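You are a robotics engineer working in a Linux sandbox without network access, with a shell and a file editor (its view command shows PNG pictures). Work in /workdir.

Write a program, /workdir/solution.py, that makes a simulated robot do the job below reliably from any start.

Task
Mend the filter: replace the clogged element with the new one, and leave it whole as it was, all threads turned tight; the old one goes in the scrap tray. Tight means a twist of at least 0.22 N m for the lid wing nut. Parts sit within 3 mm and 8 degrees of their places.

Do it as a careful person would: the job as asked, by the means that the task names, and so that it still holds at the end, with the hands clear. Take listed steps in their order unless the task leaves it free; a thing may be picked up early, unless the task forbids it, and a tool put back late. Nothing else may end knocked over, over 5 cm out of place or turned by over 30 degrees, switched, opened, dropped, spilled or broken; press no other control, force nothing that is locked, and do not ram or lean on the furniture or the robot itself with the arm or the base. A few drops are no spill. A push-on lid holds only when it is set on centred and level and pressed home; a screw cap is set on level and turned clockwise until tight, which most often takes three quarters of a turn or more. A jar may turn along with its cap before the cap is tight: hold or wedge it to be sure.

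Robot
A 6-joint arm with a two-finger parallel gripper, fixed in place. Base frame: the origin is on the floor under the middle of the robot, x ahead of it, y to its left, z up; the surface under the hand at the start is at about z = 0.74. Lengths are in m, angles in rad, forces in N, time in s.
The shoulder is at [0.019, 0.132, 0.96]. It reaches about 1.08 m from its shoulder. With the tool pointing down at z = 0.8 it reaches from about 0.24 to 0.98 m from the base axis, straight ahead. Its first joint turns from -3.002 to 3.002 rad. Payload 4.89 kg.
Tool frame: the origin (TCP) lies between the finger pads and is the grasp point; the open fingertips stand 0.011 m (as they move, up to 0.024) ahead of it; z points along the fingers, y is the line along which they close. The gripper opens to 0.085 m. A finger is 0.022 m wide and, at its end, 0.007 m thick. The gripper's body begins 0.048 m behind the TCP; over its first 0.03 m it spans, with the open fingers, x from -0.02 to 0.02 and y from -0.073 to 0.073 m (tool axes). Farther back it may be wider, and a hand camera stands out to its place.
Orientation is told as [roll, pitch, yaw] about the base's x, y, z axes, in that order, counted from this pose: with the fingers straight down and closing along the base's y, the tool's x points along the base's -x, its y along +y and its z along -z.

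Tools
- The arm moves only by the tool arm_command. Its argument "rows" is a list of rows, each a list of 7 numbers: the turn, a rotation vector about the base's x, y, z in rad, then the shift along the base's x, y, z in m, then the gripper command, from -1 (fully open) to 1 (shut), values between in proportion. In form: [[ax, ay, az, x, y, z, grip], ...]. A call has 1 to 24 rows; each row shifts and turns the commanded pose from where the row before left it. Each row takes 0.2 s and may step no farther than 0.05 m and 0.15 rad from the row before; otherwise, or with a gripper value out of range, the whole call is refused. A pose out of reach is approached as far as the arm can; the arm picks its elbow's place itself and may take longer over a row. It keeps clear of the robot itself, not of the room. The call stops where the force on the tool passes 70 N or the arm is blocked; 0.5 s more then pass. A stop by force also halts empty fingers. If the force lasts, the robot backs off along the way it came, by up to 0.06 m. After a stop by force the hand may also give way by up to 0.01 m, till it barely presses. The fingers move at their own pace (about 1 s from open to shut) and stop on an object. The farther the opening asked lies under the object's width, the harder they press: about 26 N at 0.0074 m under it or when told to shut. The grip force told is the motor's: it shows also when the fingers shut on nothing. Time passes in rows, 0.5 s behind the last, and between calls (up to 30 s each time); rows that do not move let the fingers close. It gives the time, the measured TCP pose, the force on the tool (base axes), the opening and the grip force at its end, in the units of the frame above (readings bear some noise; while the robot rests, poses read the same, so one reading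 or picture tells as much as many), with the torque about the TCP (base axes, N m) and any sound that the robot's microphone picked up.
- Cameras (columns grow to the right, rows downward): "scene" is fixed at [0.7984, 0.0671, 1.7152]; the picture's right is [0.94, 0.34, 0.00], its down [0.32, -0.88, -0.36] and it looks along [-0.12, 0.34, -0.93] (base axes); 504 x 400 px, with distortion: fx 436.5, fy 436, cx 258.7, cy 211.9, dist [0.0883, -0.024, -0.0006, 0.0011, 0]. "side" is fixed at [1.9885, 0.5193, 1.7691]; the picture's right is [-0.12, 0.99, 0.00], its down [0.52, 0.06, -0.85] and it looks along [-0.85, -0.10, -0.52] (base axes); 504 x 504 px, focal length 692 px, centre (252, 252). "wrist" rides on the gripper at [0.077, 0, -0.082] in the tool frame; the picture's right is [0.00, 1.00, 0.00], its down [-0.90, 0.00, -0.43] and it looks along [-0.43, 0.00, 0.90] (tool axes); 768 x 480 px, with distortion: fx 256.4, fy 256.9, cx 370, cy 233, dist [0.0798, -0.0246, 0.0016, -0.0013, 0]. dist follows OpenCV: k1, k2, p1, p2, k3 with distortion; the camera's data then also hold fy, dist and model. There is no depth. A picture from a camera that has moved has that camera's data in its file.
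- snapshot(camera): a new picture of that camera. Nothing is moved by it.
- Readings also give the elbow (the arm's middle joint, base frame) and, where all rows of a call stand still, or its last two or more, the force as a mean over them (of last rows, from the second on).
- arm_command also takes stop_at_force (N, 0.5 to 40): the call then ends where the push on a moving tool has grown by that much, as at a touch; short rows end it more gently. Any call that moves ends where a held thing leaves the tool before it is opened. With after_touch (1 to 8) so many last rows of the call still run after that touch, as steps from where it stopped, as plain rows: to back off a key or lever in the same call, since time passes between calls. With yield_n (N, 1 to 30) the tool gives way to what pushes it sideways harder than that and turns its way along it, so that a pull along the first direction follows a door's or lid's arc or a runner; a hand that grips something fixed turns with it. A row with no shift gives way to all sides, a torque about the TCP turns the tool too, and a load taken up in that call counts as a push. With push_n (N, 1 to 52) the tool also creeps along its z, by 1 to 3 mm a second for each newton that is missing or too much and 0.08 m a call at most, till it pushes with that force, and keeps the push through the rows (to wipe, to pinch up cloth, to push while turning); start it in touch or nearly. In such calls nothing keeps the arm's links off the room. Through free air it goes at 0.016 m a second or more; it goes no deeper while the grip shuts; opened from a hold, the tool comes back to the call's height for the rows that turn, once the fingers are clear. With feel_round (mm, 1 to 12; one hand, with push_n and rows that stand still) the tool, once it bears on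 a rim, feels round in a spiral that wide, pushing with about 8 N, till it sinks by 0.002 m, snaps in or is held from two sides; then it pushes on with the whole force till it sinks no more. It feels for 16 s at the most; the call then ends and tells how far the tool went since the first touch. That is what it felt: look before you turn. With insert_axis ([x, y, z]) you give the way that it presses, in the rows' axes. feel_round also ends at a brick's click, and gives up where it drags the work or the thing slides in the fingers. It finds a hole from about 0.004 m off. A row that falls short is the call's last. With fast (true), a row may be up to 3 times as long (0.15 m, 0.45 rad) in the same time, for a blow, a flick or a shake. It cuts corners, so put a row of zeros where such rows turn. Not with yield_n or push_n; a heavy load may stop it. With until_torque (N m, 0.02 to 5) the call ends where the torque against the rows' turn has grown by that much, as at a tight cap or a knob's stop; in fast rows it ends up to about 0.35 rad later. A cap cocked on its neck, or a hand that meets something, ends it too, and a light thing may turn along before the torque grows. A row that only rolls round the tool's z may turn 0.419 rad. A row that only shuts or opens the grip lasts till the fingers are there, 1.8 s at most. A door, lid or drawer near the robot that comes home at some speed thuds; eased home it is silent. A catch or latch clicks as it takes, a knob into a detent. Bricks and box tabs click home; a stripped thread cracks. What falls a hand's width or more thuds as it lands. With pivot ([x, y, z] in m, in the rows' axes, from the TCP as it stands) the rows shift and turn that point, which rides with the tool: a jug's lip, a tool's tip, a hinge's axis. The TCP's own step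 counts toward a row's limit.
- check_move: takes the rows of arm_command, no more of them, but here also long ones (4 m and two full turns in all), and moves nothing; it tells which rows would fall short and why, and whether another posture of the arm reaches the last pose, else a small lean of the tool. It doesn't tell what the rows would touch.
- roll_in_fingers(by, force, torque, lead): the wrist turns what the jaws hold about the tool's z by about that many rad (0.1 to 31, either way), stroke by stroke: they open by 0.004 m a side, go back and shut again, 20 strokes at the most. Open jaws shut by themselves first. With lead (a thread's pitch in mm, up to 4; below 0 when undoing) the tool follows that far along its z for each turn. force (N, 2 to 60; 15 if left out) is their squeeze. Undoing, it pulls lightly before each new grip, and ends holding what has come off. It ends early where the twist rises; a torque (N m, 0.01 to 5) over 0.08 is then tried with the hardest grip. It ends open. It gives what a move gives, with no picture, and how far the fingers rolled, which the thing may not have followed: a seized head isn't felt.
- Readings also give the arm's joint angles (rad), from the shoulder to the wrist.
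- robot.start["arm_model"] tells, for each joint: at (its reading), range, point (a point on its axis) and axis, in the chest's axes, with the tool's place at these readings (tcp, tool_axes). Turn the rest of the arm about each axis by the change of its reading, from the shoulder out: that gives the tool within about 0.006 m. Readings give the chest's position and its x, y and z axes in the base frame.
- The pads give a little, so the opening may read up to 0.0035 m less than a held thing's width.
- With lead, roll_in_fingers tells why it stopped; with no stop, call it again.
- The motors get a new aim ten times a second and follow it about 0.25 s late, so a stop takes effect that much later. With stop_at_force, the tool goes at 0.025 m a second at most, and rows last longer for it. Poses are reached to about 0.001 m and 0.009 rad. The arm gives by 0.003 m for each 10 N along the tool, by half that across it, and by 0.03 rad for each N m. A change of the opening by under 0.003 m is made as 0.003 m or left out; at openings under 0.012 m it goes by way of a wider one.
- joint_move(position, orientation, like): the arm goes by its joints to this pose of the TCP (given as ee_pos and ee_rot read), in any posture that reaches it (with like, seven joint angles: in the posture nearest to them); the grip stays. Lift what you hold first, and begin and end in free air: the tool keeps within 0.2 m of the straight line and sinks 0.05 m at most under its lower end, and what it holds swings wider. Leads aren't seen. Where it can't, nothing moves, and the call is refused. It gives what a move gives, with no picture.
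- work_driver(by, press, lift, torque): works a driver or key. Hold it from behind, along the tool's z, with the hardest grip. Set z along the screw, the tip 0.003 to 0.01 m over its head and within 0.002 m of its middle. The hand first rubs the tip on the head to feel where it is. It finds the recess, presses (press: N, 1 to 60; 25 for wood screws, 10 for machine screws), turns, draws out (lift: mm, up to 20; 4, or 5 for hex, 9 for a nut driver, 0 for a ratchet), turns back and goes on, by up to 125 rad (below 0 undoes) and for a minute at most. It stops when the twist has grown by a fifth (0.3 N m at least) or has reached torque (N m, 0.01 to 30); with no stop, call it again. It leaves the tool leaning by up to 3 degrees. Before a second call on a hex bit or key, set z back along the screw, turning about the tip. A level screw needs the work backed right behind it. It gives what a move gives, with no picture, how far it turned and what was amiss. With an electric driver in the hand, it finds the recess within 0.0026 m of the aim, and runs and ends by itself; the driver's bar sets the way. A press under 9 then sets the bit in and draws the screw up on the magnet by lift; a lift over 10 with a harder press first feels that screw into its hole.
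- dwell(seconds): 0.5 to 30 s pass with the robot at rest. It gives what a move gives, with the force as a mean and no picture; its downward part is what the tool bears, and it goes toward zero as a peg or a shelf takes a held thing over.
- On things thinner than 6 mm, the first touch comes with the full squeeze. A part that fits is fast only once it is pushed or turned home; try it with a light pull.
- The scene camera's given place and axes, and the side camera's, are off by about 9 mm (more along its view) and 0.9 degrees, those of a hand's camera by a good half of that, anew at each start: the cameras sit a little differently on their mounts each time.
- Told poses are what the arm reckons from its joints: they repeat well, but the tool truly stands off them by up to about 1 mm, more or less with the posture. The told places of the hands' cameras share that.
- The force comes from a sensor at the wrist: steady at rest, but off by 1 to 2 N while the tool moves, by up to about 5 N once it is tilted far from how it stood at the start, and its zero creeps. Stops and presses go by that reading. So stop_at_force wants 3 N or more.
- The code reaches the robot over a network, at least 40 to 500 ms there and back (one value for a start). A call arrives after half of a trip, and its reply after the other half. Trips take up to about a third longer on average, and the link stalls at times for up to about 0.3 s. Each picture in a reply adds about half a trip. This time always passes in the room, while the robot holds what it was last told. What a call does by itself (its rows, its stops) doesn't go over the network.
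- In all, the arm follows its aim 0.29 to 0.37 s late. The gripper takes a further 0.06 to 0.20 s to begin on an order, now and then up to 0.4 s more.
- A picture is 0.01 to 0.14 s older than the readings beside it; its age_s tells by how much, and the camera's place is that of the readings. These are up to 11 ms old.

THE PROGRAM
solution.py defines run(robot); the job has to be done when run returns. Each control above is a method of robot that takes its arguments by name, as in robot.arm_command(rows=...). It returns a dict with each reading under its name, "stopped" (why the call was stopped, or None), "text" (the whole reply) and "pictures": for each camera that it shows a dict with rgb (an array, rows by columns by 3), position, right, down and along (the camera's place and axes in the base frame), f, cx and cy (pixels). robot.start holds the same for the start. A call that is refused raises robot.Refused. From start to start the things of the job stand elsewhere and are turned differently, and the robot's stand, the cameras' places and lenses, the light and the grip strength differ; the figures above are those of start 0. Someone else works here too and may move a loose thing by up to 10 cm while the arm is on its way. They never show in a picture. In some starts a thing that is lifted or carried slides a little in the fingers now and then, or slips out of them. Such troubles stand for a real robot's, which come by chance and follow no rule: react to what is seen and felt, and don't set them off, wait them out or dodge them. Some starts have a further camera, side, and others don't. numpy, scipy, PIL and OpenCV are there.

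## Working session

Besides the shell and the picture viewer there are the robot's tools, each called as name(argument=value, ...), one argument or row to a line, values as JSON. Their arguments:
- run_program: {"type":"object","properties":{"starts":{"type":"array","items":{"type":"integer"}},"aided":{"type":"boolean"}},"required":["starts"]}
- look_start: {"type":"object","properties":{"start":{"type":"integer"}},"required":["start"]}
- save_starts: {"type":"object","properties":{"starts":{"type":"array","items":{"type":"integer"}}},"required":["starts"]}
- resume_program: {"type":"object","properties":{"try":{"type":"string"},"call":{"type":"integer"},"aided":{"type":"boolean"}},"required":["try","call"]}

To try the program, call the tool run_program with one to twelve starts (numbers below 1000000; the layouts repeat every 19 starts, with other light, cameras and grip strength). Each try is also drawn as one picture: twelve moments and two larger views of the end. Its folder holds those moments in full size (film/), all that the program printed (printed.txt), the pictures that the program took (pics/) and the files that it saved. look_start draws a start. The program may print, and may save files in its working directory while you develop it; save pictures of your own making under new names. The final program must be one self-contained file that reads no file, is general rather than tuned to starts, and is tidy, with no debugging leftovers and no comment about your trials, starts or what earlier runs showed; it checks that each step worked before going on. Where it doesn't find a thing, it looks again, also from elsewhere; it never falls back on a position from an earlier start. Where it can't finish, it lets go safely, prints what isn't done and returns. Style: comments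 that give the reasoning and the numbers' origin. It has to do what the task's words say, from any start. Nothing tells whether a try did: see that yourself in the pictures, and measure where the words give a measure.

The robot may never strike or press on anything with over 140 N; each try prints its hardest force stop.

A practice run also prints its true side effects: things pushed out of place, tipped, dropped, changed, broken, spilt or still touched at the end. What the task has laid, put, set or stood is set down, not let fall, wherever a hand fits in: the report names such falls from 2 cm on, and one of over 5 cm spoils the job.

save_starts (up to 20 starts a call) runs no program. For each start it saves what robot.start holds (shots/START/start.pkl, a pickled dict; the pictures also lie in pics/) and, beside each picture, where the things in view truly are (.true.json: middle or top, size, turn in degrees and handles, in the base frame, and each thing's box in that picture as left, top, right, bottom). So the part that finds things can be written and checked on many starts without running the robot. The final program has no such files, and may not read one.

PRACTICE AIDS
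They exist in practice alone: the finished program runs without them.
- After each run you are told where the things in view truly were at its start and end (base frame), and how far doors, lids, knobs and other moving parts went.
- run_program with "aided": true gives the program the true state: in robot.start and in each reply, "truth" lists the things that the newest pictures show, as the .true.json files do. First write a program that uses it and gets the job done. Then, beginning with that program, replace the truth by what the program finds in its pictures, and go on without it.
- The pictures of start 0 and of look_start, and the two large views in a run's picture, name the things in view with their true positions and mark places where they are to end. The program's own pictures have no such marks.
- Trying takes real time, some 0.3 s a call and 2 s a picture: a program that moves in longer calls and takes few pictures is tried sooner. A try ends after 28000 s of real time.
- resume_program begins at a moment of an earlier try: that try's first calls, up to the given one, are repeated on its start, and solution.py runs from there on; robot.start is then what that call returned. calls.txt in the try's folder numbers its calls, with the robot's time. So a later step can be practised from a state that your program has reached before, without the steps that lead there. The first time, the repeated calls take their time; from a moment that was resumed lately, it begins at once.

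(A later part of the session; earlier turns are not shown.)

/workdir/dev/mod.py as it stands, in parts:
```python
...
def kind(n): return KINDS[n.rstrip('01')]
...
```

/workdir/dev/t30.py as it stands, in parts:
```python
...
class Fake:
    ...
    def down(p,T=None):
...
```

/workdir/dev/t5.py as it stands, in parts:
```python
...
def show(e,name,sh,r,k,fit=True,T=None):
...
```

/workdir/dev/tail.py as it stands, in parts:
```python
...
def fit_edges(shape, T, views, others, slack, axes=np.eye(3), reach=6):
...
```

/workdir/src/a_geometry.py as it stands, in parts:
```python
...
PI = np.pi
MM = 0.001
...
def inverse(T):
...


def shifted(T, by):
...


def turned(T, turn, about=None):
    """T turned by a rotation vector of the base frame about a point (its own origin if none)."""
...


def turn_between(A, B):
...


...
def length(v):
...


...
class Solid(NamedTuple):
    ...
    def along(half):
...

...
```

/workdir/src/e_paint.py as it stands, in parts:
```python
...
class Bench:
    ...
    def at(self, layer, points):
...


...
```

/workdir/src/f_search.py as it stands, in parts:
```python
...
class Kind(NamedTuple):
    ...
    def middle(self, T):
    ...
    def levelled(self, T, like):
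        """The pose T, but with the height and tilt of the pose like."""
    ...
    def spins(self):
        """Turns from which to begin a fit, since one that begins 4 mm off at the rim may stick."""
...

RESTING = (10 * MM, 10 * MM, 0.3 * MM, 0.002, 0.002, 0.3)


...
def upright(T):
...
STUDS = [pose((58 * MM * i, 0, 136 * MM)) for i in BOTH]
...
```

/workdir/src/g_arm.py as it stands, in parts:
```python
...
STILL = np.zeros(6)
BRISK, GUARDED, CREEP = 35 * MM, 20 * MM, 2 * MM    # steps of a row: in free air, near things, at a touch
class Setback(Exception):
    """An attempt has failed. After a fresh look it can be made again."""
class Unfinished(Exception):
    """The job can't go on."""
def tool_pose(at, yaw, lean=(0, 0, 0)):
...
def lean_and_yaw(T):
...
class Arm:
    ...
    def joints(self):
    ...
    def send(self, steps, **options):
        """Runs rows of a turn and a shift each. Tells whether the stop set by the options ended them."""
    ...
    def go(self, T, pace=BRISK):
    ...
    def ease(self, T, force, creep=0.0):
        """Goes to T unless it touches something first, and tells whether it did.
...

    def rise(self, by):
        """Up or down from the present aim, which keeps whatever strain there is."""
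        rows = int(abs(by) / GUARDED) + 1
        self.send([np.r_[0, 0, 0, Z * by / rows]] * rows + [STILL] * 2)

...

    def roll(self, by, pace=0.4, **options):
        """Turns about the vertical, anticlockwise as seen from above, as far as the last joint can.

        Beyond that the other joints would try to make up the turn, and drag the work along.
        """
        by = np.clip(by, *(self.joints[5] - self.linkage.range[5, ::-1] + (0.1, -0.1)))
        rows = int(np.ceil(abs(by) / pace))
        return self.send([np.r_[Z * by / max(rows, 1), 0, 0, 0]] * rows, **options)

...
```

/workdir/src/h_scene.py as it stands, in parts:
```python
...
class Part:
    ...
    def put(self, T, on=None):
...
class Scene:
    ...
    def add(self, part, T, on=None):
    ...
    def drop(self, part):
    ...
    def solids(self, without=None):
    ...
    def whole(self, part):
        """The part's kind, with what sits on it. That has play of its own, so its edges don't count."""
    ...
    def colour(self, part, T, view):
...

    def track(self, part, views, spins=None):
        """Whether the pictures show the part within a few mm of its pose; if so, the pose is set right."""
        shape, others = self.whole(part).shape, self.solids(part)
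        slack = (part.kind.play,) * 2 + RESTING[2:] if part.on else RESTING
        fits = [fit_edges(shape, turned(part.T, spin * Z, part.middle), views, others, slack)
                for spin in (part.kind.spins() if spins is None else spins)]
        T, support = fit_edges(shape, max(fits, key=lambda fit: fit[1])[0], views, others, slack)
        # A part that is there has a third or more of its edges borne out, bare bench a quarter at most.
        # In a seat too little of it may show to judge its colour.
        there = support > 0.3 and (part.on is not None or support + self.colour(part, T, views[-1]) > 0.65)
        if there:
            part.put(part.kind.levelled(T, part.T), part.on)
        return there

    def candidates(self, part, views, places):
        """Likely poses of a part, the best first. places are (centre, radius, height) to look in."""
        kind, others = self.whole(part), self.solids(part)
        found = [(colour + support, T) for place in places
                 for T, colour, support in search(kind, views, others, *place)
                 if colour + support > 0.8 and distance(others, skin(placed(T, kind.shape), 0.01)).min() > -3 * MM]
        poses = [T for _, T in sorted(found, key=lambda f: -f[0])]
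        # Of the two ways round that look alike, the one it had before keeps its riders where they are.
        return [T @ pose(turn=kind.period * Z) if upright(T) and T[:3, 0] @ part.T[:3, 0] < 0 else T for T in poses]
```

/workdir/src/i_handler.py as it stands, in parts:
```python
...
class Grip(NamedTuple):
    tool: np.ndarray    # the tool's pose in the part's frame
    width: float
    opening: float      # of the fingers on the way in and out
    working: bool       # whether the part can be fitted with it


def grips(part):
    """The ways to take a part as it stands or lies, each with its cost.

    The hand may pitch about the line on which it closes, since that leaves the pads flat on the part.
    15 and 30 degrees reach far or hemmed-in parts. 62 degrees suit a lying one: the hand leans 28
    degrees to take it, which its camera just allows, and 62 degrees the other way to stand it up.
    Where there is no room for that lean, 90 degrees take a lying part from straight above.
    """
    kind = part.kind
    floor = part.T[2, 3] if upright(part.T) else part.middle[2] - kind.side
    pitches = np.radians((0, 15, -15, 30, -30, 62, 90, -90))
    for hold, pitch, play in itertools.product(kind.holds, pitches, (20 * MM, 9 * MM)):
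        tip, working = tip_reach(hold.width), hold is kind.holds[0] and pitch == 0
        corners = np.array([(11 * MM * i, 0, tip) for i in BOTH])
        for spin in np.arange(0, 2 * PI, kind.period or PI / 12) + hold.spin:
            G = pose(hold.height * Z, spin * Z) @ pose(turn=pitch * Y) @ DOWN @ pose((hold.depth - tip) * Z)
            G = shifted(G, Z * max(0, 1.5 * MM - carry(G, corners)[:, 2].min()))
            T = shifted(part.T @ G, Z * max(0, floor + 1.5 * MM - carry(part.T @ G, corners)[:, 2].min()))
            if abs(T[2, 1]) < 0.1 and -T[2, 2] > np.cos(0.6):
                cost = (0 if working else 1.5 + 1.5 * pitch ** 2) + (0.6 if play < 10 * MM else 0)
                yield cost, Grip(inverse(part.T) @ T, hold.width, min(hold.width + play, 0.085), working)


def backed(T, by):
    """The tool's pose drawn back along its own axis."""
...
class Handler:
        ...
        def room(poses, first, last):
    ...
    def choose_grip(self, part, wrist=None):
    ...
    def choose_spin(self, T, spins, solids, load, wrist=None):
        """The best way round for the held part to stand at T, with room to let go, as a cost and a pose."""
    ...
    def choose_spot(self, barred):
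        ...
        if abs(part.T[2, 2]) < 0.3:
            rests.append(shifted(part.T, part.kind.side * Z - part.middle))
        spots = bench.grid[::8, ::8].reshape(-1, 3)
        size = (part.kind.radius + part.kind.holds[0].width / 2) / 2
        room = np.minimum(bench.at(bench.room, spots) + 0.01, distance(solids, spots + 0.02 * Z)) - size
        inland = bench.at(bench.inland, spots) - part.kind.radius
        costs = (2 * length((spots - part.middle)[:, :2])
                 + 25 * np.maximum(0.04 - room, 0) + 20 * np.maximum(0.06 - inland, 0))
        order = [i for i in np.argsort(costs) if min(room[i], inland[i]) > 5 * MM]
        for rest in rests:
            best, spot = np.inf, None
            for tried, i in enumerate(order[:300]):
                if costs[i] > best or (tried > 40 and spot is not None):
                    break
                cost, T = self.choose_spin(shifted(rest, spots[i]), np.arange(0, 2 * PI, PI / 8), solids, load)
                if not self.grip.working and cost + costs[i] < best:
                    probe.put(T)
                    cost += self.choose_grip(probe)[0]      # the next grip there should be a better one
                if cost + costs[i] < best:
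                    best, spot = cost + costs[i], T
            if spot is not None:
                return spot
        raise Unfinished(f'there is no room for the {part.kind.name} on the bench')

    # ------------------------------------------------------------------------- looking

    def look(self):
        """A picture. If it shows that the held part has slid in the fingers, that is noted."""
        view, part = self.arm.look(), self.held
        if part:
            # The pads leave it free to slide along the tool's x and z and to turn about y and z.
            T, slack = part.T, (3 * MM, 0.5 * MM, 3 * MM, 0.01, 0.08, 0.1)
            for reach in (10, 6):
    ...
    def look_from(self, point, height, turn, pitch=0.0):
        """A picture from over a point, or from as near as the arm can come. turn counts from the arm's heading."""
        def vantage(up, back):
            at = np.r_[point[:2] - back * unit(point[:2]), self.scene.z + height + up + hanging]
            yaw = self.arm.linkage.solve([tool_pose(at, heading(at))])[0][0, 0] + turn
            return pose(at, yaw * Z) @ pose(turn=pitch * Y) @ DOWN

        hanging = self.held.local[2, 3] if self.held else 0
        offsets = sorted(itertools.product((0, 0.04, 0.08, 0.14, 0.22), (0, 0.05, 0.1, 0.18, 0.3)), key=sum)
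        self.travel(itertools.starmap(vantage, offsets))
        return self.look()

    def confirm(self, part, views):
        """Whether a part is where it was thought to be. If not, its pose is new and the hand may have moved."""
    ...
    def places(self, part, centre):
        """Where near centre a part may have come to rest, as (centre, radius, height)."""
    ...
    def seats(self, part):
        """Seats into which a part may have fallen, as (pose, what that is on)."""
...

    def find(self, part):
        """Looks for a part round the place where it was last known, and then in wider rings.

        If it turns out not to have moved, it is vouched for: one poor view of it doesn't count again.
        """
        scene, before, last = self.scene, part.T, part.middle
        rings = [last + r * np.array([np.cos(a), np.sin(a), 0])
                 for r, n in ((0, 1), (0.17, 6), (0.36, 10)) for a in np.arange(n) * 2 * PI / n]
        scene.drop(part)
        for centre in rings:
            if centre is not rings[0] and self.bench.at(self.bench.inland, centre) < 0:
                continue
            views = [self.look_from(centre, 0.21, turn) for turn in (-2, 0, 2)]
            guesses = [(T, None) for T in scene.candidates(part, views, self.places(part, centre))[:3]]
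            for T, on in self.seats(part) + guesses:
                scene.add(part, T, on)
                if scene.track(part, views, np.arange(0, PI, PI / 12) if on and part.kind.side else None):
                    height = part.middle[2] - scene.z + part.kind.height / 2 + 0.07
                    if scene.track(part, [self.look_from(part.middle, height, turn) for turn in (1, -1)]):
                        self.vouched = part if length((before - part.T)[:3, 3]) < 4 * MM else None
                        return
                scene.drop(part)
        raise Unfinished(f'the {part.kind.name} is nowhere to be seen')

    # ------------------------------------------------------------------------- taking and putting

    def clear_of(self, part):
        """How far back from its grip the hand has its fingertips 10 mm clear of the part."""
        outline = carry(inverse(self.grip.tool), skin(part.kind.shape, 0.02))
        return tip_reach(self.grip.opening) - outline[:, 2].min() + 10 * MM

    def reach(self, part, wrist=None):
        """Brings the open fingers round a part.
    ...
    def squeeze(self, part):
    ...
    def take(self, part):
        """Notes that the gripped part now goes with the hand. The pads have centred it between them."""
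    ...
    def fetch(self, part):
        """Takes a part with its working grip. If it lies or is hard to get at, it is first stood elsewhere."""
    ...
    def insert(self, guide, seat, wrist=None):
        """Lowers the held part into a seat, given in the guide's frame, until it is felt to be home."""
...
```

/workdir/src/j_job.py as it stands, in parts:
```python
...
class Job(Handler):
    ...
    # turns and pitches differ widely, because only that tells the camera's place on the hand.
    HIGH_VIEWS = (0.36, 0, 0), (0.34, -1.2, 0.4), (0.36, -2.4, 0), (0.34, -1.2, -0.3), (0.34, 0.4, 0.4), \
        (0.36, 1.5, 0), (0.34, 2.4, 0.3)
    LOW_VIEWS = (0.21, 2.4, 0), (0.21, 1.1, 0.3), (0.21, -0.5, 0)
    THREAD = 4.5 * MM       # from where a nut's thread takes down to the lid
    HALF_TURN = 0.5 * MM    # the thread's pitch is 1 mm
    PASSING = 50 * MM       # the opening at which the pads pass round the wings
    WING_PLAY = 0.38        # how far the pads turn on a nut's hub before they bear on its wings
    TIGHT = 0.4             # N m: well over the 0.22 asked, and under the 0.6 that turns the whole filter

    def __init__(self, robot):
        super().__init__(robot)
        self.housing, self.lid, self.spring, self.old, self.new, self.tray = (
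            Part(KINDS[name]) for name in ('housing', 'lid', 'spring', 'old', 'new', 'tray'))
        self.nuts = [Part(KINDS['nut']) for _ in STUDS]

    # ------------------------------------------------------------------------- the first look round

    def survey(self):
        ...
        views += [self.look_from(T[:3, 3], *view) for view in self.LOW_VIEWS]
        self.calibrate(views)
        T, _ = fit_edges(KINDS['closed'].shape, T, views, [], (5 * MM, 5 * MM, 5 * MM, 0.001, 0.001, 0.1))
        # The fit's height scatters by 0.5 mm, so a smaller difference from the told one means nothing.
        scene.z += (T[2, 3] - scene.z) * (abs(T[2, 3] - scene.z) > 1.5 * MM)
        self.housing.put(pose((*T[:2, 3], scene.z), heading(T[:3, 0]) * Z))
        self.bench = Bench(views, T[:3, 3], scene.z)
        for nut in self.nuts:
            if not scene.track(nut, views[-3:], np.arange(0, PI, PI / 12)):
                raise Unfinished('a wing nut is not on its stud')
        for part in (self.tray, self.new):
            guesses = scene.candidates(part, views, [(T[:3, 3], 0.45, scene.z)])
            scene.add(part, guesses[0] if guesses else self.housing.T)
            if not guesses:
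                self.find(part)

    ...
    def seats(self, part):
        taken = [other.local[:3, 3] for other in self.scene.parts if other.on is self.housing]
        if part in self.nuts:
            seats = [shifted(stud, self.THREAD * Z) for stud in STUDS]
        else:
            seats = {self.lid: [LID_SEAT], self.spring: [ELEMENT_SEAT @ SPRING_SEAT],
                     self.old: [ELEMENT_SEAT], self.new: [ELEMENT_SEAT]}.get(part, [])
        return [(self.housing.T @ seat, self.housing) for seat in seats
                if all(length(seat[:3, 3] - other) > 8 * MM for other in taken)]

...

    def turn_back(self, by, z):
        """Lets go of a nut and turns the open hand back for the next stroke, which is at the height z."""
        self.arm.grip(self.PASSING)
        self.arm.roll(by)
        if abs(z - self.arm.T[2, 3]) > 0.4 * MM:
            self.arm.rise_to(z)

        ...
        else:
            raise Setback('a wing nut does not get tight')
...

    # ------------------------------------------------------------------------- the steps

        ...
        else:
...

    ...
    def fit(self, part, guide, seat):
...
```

```bash
cd /workdir && cat > dev/sub.py <<'EOF'
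def sub(f,a,b):
    f='/workdir/src/'+f; s=open(f).read(); assert s.count(a)==1,(f,a,s.count(a)); open(f,'w').write(s.replace(a,b))
def between(f,a,b,new):
    f='/workdir/src/'+f; s=open(f).read(); i=s.index(a); j=s.index(b,i) if b else len(s); open(f,'w').write(s[:i]+new+s[j:])
EOF
python - <<'EOF'
import sys; sys.path.insert(0,'dev')
from sub import *
between('j_job.py','    def turn_back(self','    # ------------------------------------------------------------------------- the steps','''    def turn_back(self, by, before, z):
        """Lets go of a nut and turns the open hand back for the next stroke, which is at the height z.

        A hand that was beside the stud's axis has been pulled across it by the half turn since the
        pose before. The axis lies halfway, and the next stroke is made there.
        """
        arm = self.arm
        pulled = (arm.T - before)[:3, 3] * (1, 1, 0)
        arm.grip(self.PASSING)
        arm.roll(by)
        shift = pulled / 2 + Z * (z - arm.T[2, 3])
        if length(shift) > 0.4 * MM:
            arm.shift(shift)

    def lift_off(self, nut, unloaded):
        """Takes the gripped nut off its stud if the thread has let go of it, and tells whether it has."""
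        arm, standing, gripping = self.arm, nut.T, self.arm.T
        arm.shift(3 * MM * Z)
        # Drawn up by 3 mm, a nut that is still on its thread pulls back with about 5 N.
        if arm.lift_force < unloaded - 2.5:
            arm.shift(-3 * MM * Z)
            return False
        # Its wings trail the hand by anything up to WING_PLAY.
        nut.put(turned(arm.T @ inverse(self.grip.tool), -self.WING_PLAY / 2 * Z))
        self.take(nut)
        if not arm.ease(backed(arm.T, 0.012), 6, creep=1):
            arm.go(backed(arm.T, 0.02), GUARDED)
            return True
        # It binds, and would wedge fast if it were pushed back down.
        arm.ease(gripping, 3, creep=1)
        self.scene.add(nut, standing, self.housing)
        self.held = None
        raise Setback('a wing nut binds on its stud')

    def unscrew(self, nut):
        """Undoes a nut by half turns, after each of which its wings stand as they did, and takes it off."""
        arm = self.arm
        self.reach(nut, wrist=1.6)      # undoing turns the last joint down, so begin high in its range
        for stroke in range(20):
            unloaded, risen = arm.lift_force, (nut.local - STUDS[0])[2, 3]
            self.squeeze(nut)
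            if risen > 0.7 * self.THREAD and self.lift_off(nut, unloaded):
                return
            before, turn = arm.T, PI + 0.8 * self.WING_PLAY * (stroke == 0)
            if arm.roll(turn, 0.3, until_torque=self.SWINGING):
                raise Setback('a wing nut is jammed')
            nut.local[2, 3] += min(self.HALF_TURN, self.THREAD - risen)
            self.turn_back(-turn, before, (nut.T @ self.grip.tool)[2, 3])
        raise Unfinished('a wing nut does not come off')

    def screw_on(self, nut, stud):
        """Sets a nut on its stud and runs it down by half turns until it meets the lid."""
        arm = self.arm
        self.fetch(nut)
        T = self.insert(self.housing, shifted(stud, self.THREAD * Z), wrist=-2.5)
        # From here on the stud holds the nut, and the hand turns about the stud's axis.
        axis = nut.T[:2, 3]
        self.scene.add(nut, T, self.housing)
        self.held = None
        arm.grip(self.grip.opening)
        arm.go(tool_pose((*axis, (T @ self.grip.tool)[2, 3]), lean_and_yaw(arm.T)[1]))
        for stroke in range(14):
            self.squeeze(nut)
            if stroke < 2:
                arm.shift(-1 * MM * Z)      # some 2 N, so that the thread takes
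            before = arm.T
            if arm.roll(-PI, 0.2, until_torque=0.15) or arm.twist > 0.15:
                break
            nut.local[2, 3] = max(nut.local[2, 3] - self.HALF_TURN, stud[2, 3])
            self.turn_back(PI, before, (nut.T @ self.grip.tool)[2, 3])
        else:
            raise Setback('a wing nut did not take its thread')
        if stroke < 5:
            raise Setback('a wing nut stuck on its way down')
        self.tighten(nut, self.housing.T @ stud)

    def tighten(self, nut, seat):
        """Turns the gripped nut on in small steps until it is tight, and lets go of it."""
        arm, twists = self.arm, [0]
        # Each step adds 0.06 N m. If five bring a firm twist no further, the filter is turning along.
        while twists[-1] < self.TIGHT and sum(twist > self.FIRM for twist in twists) < 6:
            if len(twists) > 40:
                raise Setback('a wing nut does not get tight')
            if arm.joints[5] > arm.linkage.range[5, 1] - 0.2:
                self.turn_back(PI, arm.T, arm.T[2, 3])
                self.squeeze(nut)
            arm.roll(-0.08)
            twists.append(arm.twist)
        T = turned(arm.T @ inverse(self.grip.tool), self.WING_PLAY * Z)
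        self.scene.add(nut, turned(seat, Z * turn_between(seat, T)[2]), self.housing)
        arm.grip(self.grip.opening)
        arm.go(backed(arm.T, 0.07), GUARDED)
        self.confirm(nut, [self.look()])

''')
sub('j_job.py','''    TIGHT = 0.4             # N m: well over the 0.22 asked, and under the 0.6 that turns the whole filter
''','''    # Twists in N m. 0.22 is asked for; at about 0.6 the filter, which stands loose, swings round the stud.
    FIRM, TIGHT, SWINGING = 0.3, 0.45, 0.5
''')
between('g_arm.py','    def rise(self','    def roll(self','''    def shift(self, by):
        """A small step from the present aim, which keeps whatever strain there is."""
        self.send([np.r_[0, 0, 0, by], STILL, STILL])

''')
sub('j_job.py','''            seats = [shifted(stud, self.THREAD * Z) for stud in STUDS]''','''            seats = [shifted(stud, up * self.THREAD * Z) for stud in STUDS for up in (0, 0.5, 1)]''')
between('h_scene.py','    def track(self','    def candidates(self','''    def measure(self, part, views, spins=None):
        """The part's pose as the pictures show it, a few mm from where it is thought to be, and how surely.

        A part that is there has a third or more of its edges borne out, bare bench a quarter at most.
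        Its colour has to agree too, except in a seat, where too little of it may show.
        """
        shape, others = self.whole(part).shape, self.solids(part)
        slack = (part.kind.play,) * 2 + RESTING[2:] if part.on else RESTING
        fits = [fit_edges(shape, turned(part.T, spin * Z, part.middle), views, others, slack)
                for spin in (part.kind.spins() if spins is None else spins)]
        T, support = fit_edges(shape, max(fits, key=lambda fit: fit[1])[0], views, others, slack)
        there = support > 0.3 and (part.on is not None or support + self.colour(part, T, views[-1]) > 0.65)
        return part.kind.levelled(T, part.T), support * there

    def track(self, part, views, spins=None):
        """Whether the pictures show the part where it is thought to be; if so, its pose is set right."""
        T, sureness = self.measure(part, views, spins)
        if sureness:
            part.put(T, part.on)
        return sureness > 0

''')
between('i_handler.py','    def find(self','    # ------------------------------------------------------------------------- taking','''    def sightings(self, part, centre):
        """Looks round a place from three sides. Gives (pose, what it is on) for the part, the surest first."""
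        scene, found = self.scene, []
        views = [self.look_from(centre, 0.21, turn) for turn in (-2, 0, 2)]
        loose = [(T, None) for T in scene.candidates(part, views, self.places(part, centre))[:3]]
        for T, on in self.seats(part) + loose:
            scene.add(part, T, on)
            found.append((*scene.measure(part, views, ALL_SPINS if on and part.kind.side else None), on))
            scene.drop(part)
        return [(T, on) for T, sureness, on in sorted(found, key=lambda f: -f[1]) if sureness]

    def find(self, part):
        """Looks for a part round the place where it was last known, and then in wider rings.

        If it turns out not to have moved, it is vouched for: one poor view of it doesn't count again.
        """
        scene, before, last = self.scene, part.T, part.middle
        rings = [last + r * np.array([np.cos(a), np.sin(a), 0])
                 for r, n in ((0.17, 6), (0.36, 10)) for a in np.arange(n) * 2 * PI / n]
        scene.drop(part)
        for centre in [last] + [c for c in rings if self.bench.at(self.bench.inland, c) > 0]:
            for T, on in self.sightings(part, centre)[:3]:
                scene.add(part, T, on)
                height = part.middle[2] - scene.z + part.kind.height / 2 + 0.07
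                if scene.track(part, [self.look_from(part.middle, height, turn) for turn in (1, -1)]):
                    self.vouched = part if length((before - part.T)[:3, 3]) < 4 * MM else None
                    return
                scene.drop(part)
        raise Unfinished(f'the {part.kind.name} is nowhere to be seen')

''')
sub('f_search.py','''RESTING = (10 * MM, 10 * MM, 0.3 * MM, 0.002, 0.002, 0.3)
''','''RESTING = (10 * MM, 10 * MM, 0.3 * MM, 0.002, 0.002, 0.3)      # the slack of a part that stands on something
ALL_SPINS = np.arange(0, PI, PI / 12)
''')
sub('j_job.py','views[-3:], np.arange(0, PI, PI / 12))','views[-3:], ALL_SPINS)')
sub('i_handler.py','(0, 0.05, 0.1, 0.18, 0.3)), key=sum)','(0, 0.05, 0.1, 0.18, 0.3, 0.45)), key=sum)')
# choose_spot: the next grip must be a better one
between('i_handler.py','        order = [i for i in np.argsort(costs)','    # ------------------------------------------------------------------------- looking','''        order = [i for i in np.argsort(costs) if min(room[i], inland[i]) > 5 * MM]
        for rest in rests:
            choices, barren = [], []
            for i in order:
                if len(choices) > 20 or any(cost < costs[i] for cost, _ in choices):
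                    break
                if any(length(spots[i] - other) < 0.035 for other in barren):
                    continue
                cost, T = self.choose_spin(shifted(rest, spots[i]), np.arange(0, 2 * PI, PI / 8), solids, load)
                if T is not None and not self.grip.working:
                    probe.put(T)
                    _, grip = self.choose_grip(probe)
                    if not (grip and (grip.working or not upright(T) and grip.raising)):
                        T = None
                if T is None:
                    barren.append(spots[i])
                else:
                    choices.append((cost + costs[i], T))
            if choices:
                return min(choices, key=lambda choice: choice[0])[1]
        raise Unfinished(f'there is no room for the {part.kind.name} on the bench')

''')
sub('i_handler.py','''    working: bool       # whether the part can be fitted with it
''','''    working: bool       # whether the part can be fitted with it
    raising: bool       # whether it can be stood up with it
''')
sub('i_handler.py','''                yield cost, Grip(inverse(part.T) @ T, hold.width, min(hold.width + play, 0.085), working)''','''                opening = min(hold.width + play, 0.085)
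                yield cost, Grip(inverse(part.T) @ T, hold.width, opening, working, abs(pitch) < PI / 2)''')
EOF
grep -n "rise" src/*.py; cd dev; python t30.py 013_start6 012_start5 2>&1 | grep -A3 'new element.*open 69'; grep -h "candidates\|> find" ../runs/018_start9/log.txt | cut -c1-200
```

```text
src/i_handler.py:80:            # Far out the arm can't rise much; the way across then slopes.
src/j_job.py:134:            unloaded, risen = arm.lift_force, (nut.local - STUDS[0])[2, 3]
src/j_job.py:136:            if risen > 0.7 * self.THREAD and self.lift_off(nut, unloaded):
src/j_job.py:141:            nut.local[2, 3] += min(self.HALF_TURN, self.THREAD - risen)
  new element      cost 0.20 open 69 lean 0 q [ 0.17  0.6   1.56  2.16  1.57 -0.07] 0.2+0.1s spot [-0.01 -0.16] carry z 0.907 q [ 0.54  1.65 -0.2 ] 0.0+0.1s
  no grip wing nut
  spring           cost 7.71 open 30 lean 0 q [0.42 0.78 1.49 2.27 1.57 0.16] 0.1+0.1s spot [ 0.25 -0.02] carry z 0.881 q [1.05 0.96 0.15] 5.1+0.2s
  new element      cost 7.51 open 58 lean 0 q [0.04 0.59 1.85 2.43 1.57 2.92] 0.1+0.1s spot [-0.01 -0.1 ] carry z 0.830 q [0.69 1.64 0.92] 2.5+0.2s
--
  new element      cost 2.11 open 69 lean 30 q [0.5  1.01 1.03 2.55 1.64 0.13] 0.2+0.1s spot [ 0.18 -0.04] carry z 0.906 q [0.96 1.11 0.54] 0.2+0.1s
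  no grip wing nut
  spring           cost 5.46 open 41 lean 0 q [0.46 1.03 1.   2.02 1.57 0.2 ] 0.0+0.1s spot [-0.21  0.01] carry z 0.941 q [ 0.42  2.2  -0.07] 4.2+0.5s
  no grip new element
 27   44   candidates scrap tray [] cpu 0.6
 27   44   > find scrap tray
 33   61    candidates scrap tray [] cpu 0.2
 40   77    candidates scrap tray [] cpu 0.1
 47   93    candidates scrap tray [] cpu 0.2
 54  108    candidates scrap tray [] cpu 0.2
 61  125    candidates scrap tray [] cpu 0.2
 68  142    candidates scrap tray [(array([468.2, 114. , 740. ]), np.True_, 'err [ 0.2 -1.   0.5] yaw -0.1 tilt 0')] cpu 0.3
 73  150   candidates new element [(array([606.8, 435.4, 740. ]), np.True_, 'err [ 0.8 -0.6  0. ] yaw 0.0 tilt 0')] cpu 1.7
```

```bash
cd /workdir && ls && wc -l src/*.py dev/* && cat build.sh dev/tail.py dev/check.py dev/sum.sh
```

```text
aided.py
aided2.py
build.sh
c.png
c2.png
crop.py
dev
exp.py
lib.py
m1.png
m2.png
pics
runs
shots
solution.py
src
start0
tab.py
tr.py
   151 src/a_geometry.py
    60 src/b_shapes.py
   101 src/c_views.py
    69 src/d_fit.py
   104 src/e_paint.py
   177 src/f_search.py
   186 src/g_arm.py
   113 src/h_scene.py
   385 src/i_handler.py
   302 src/j_job.py
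    44 dev/ba.py
   130 dev/cal_011_start1.pkl
    89 dev/cal_012_start2.pkl
   159 dev/cal_012_start3.pkl
   115 dev/cal_012_start4.pkl
   180 dev/cal_012_start5.pkl
    85 dev/cal_013_start1.pkl
    82 dev/cal_013_start13.pkl
   121 dev/cal_013_start14.pkl
   106 dev/cal_013_start15.pkl
   130 dev/cal_013_start16.pkl
    87 dev/cal_013_start17.pkl
   142 dev/cal_013_start18.pkl
    88 dev/cal_013_start4.pkl
   156 dev/cal_013_start6.pkl
    93 dev/cal_013_start7.pkl
   125 dev/cal_013_start8.pkl
    83 dev/cal_013_start9.pkl
    27 dev/check.py
    18 dev/data.py
    21 dev/exp_tight.py
    13 dev/exp_tight2.py
    57 dev/mod.py
     9 dev/o0.txt
     8 dev/o1.txt
    30 dev/resid.py
     4 dev/sub.py
     3 dev/sum.sh
     4 dev/t1.py
    10 dev/t10.py
     6 dev/t11.py
    21 dev/t12.py
     9 dev/t13.py
    26 dev/t2.py
    13 dev/t20.py
    22 dev/t21.py
    14 dev/t22.py
    28 dev/t23.py
    10 dev/t24.py
    24 dev/t25.py
    27 dev/t26.py
    10 dev/t3.py
    41 dev/t30.py
    13 dev/t31.py
    14 dev/t32.py
    11 dev/t33.py
     9 dev/t34.py
    49 dev/t4.py
    22 dev/t5.py
    33 dev/t6.py
    10 dev/t7.py
    11 dev/t8.py
    11 dev/t9.py
   102 dev/tail.py
  4403 total
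#!/bin/bash
# build.sh [extra dev files...]
cd /workdir; cat src/*.py "$@" > solution.py; python -m pyflakes solution.py 2>/dev/null | head; python -c "import ast;ast.parse(open('solution.py').read())"; wc -l solution.py


# ============================================================================= development logging
import functools, pickle, time, traceback
np.set_printoptions(precision=1, suppress=True, linewidth=250)
class DEV:
    log = None; n = 0; depth = 0; truth = []; job = None; t = 0; meta = []; last = {}
def say(*a):
    print('%3d %4.0f' % (DEV.n, DEV.t), ' ' * DEV.depth, *a, file=DEV.log, flush=True)
TRUE_NAMES = {'housing': 'filter housing', 'lid': 'filter lid', 'wing nut': 'lid wing nut', 'spring': 'filter spring', 'scrap tray': 'scrap tray', 'new element': 'new element', 'clogged element': 'clogged element'}
def versus(part, T=None):
    T = part.T if T is None else T
    m = part.kind.middle(T)
    L = [t for t in DEV.truth if t['name'] == TRUE_NAMES[part.kind.name]]
    if not L: return ''
    t = min(L, key=lambda t: length(t['centre'] - m)); c = np.array(t['centre'])
    if part.kind.name == 'housing': c = c - carry(pose(turn=np.radians(t['yaw']) * Z), [0, .0028, 0])
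    return 'err %s yaw %.1f tilt %s' % ((m - c) * 1000, np.degrees(wrap(heading(T[:3, 0]) - np.radians(t['yaw']), PI)) if part.kind.period else 0, t['tilt'])
class Spy:
    def __init__(s, robot):
        s.r = robot; s.Refused = robot.Refused; s.start = robot.start; DEV.truth = robot.start.get('truth') or []
    def arm_command(s, **k):
        r = s.r.arm_command(**k); DEV.n += 1; DEV.t = r['time']; DEV.last = r
        rows = np.array(k['rows']); opt = {a: b for a, b in k.items() if a != 'rows'}
        extra = [x[:150] for x in r['text'].split('\n') if x.split(':')[0] not in ('time','ee_pos','ee_rot','contact_force','moment','width','grasp_force','joint angles','elbow','chest position','chest axes',"joints allow a turn about the tool's z of",'mean force') and 'as much as' not in x]
        say('  .', len(rows), 'd', rows[:, 3:6].sum(0) * 1000, 'r %.2f' % rows[:, 2].sum(), opt or '', '->', np.array(r['ee_pos']) * 1000, 'w %.1f' % (r['width'] * 1000), 'F', np.array(r['contact_force']), 'Mz %.2f q6 %.2f' % (r['moment'][2], r['joint angles'][6]), *extra)
        return r
    def snapshot(s, **k):
        r = s.r.snapshot(**k); DEV.n += 1; DEV.truth = r.get('truth') or []
        l = DEV.last or s.start
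        DEV.meta.append(dict(n=DEV.n, cam=k['camera'], truth=DEV.truth, stack=[f.name for f in traceback.extract_stack()], held=DEV.job.held and (DEV.job.held.kind.name, DEV.job.held.local.copy()), **{a: l[a] for a in ('ee_pos', 'ee_rot', 'width')}))
        return r
def traced(cls, name):
    f = getattr(cls, name)
    @functools.wraps(f)
    def g(self, *a, **k):
        say('>', name, *[x.kind.name for x in a if isinstance(x, Part)]); DEV.depth += 1; t = time.process_time()
        try: r = f(self, *a, **k)
        except (Setback, Unfinished) as e:
            if not hasattr(e, 'told'): e.told = 1; say('!!', type(e).__name__, e)
            raise
        finally: DEV.depth -= 1
        if name == 'choose_grip' and r[1]: say('= cost %.2f' % r[0], 'opening %.0f' % (r[1].opening * 1000), 'working', r[1].working, 'cpu %.1f' % (time.process_time() - t))
        if name == 'choose_spot': say('= spot', carry(inverse(self.housing.T), r[:3, 3]) * 1000, 'cpu %.1f' % (time.process_time() - t))
        if name in ('take', 'let_go', 'survey', 'find'): 
            pickle.dump({k: v for k, v in vars(self).items() if k != 'arm'} | {'mount': self.arm.mount}, open('/dev/null', 'wb')) if 0 else None
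        return r
    setattr(cls, name, g)
for _n in 'find reach pick fetch park set_down insert let_go choose_spot'.split(): traced(Handler, _n)
for _n in 'survey unscrew screw_on tighten take_off scrap fit fit_lid recover withdraw leave'.split(): traced(Job, _n)
_fit = fit_edges
def fit_edges(shape, T, views, others, slack, axes=np.eye(3), reach=6):
    r = _fit(shape, T, views, others, slack, axes, reach); DEV.fit = r; return r
_colour = Scene.colour
def colour(self, part, T, view):
    DEV.colour = _colour(self, part, T, view); 
    if traceback.extract_stack()[-2].name == 'reach': say('colour at grip %.2f' % DEV.colour)
    return DEV.colour
Scene.colour = colour
_track = Scene.track
def track(self, part, views, spins=None):
    b = part.T; DEV.colour = 0; r = _track(self, part, views, spins)
    say('track' if r else 'TRACK FAILED', part.kind.name, len(views), 'pic', len(DEV.meta), 's %.2f c %.2f' % (DEV.fit[1], DEV.colour), 'moved', (DEV.fit[0] - b)[:3, 3] * 1000, '%.1f' % np.degrees(turn_between(b, DEV.fit[0])[2]), versus(part)); return r
Scene.track = track
_cands = Scene.candidates
def candidates(self, part, views, places):
    t = time.process_time(); r = _cands(self, part, views, places)
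    say('candidates', part.kind.name, [(T[:3, 3] * 1000, upright(T), versus(part, T)) for T in r[:3]], 'cpu %.1f' % (time.process_time() - t)); return r
Scene.candidates = candidates
_look = Handler.look
def look(self):
    b = self.held and self.held.T; v = _look(self)
    if self.held:
        T, s = DEV.fit; R = self.arm.T[:3, :3]; k = self.held.kind
        say('inhand', k.name, 'pic', len(DEV.meta), 's %.2f' % s, (k.middle(T) - k.middle(b)) @ R * 1000, np.degrees(turn_between(b, T) @ R), 'working' if self.grip.working else 'NOT WORKING', versus(self.held))
    return v
Handler.look = look
_grip = Handler.choose_grip
def choose_grip(self, part, wrist=None):
    t = time.process_time(); r = _grip(self, part, wrist)
    if part in self.scene.parts and r[1]: say('grip cost %.2f' % r[0], 'opening %.0f' % (r[1].opening * 1000), 'lean %.0f' % np.degrees(length(lean_and_yaw(part.T @ r[1].tool)[0])), 'cpu %.1f' % (time.process_time() - t))
    return r
Handler.choose_grip = choose_grip
def state_of(job):
    names = dict(housing=job.housing, lid=job.lid, spring=job.spring, old=job.old, new=job.new, tray=job.tray, nut0=job.nuts[0], nut1=job.nuts[1])
    return dict(n=DEV.n, z=job.scene.z, mount=job.arm.mount, leaflet=[tuple(s) for s in job.scene.leaflet], parts={k: (p.T, p.on is job.housing) for k, p in names.items()}, opening=job.arm.opening)
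_attempt = Job.attempt
def attempt(self, step):
    r = _attempt(self, step); DEV.states.append(state_of(self)); say('STEP DONE', len(DEV.states))
    if len(DEV.states) == 1: pickle.dump(({k: (v.astype(np.float32) if k != 'z' else v) for k, v in vars(self.bench).items()}, DEV.start['arm_model'], {k: DEV.start[k] for k in ('chest position', 'chest axes')}), open('bench.pkl', 'wb'))
    return r
Job.attempt = attempt
_init = Job.__init__
def init(self, robot): _init(self, robot); DEV.job = self
Job.__init__ = init
_run = run
def run(robot):
    DEV.log = open('log.txt', 'w'); DEV.n = DEV.depth = 0; DEV.meta = []; DEV.states = []; DEV.start = robot.start; DEV.last = {}
    try: _run(Spy(robot))
    except Exception:
        say(traceback.format_exc()); print(traceback.format_exc()[-600:])
    finally: pickle.dump((DEV.meta, DEV.states), open('meta.pkl', 'wb'))


# ============================================================================= development: breakaway test, injected drops
INJECT = 0.0
CHECK = True
def breakaway(job):
    for nut in job.nuts:
        job.reach(nut, wrist=1.0); job.squeeze(nut); L = []
        for _ in range(17):
            job.arm.roll(0.04); L.append(job.arm.twist)
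        say('BREAKAWAY %.2f' % -min(L), np.round(np.array(L) * 100))
        job.arm.grip(job.grip.opening); job.arm.go(backed(job.arm.T, 0.07), GUARDED)
_steps = Job.steps
Job.steps = lambda self: _steps(self) + [('check', lambda: breakaway(self))] * (CHECK and bool(DEV.start.get('truth')))
_cmd = Spy.arm_command
def arm_command(s, **k):
    job = DEV.job
    if not hasattr(s, 'rng'): s.rng = np.random.default_rng(int(np.asarray(s.start['pictures']['wrist']['rgb']).sum())); s.drops = 0
    rows = np.array(k['rows'])
    if INJECT and job.held and job.arm.held_width and len(k) == 1 and len(rows) > 2 and abs(rows[:, 3:6]).sum() > 0.02 and s.drops < 4 and s.rng.random() < INJECT:
        n = s.rng.integers(1, len(rows)); s.drops += 1
        rows = np.vstack([rows[:n + 1], np.zeros((5, 7))]); rows[:, 6] = 1
        rows[max(n - 2, 0):n + 1, 6] = max(1 - 2 * (job.arm.width + 0.012) / 0.085, -1)
        say('INJECTED DROP', job.held.kind.name); k = dict(rows=rows[:24].tolist())
        r = _cmd(s, **k); r['stopped'] = 'left the tool'; return r
    return _cmd(s, **k)
Spy.arm_command = arm_command
#!/bin/bash
# sum.sh RUNPREFIX : short report of each try
for d in /workdir/runs/$1*; do echo "== $(basename $d) steps $(grep -c 'STEP DONE' $d/log.txt) t $(tail -1 $d/log.txt | awk '{print $2}')"; grep -h '!!\|TRACK FAILED\|NOT WORKING\|BREAKAWAY\|INJECTED\|feel_round\|Traceback\|Error\|> find\|sound\|crack' $d/log.txt | sed 's/  */ /g; s/-> \[.*Mz/Mz/; s/the commanded pose.*//; s/the tool went since the first touch//; s/{.push_n.: 6, //; s/\. 3 d \[0. 0. 0.\] r 0.00//' | cut -c1-${2:-150}; done
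```

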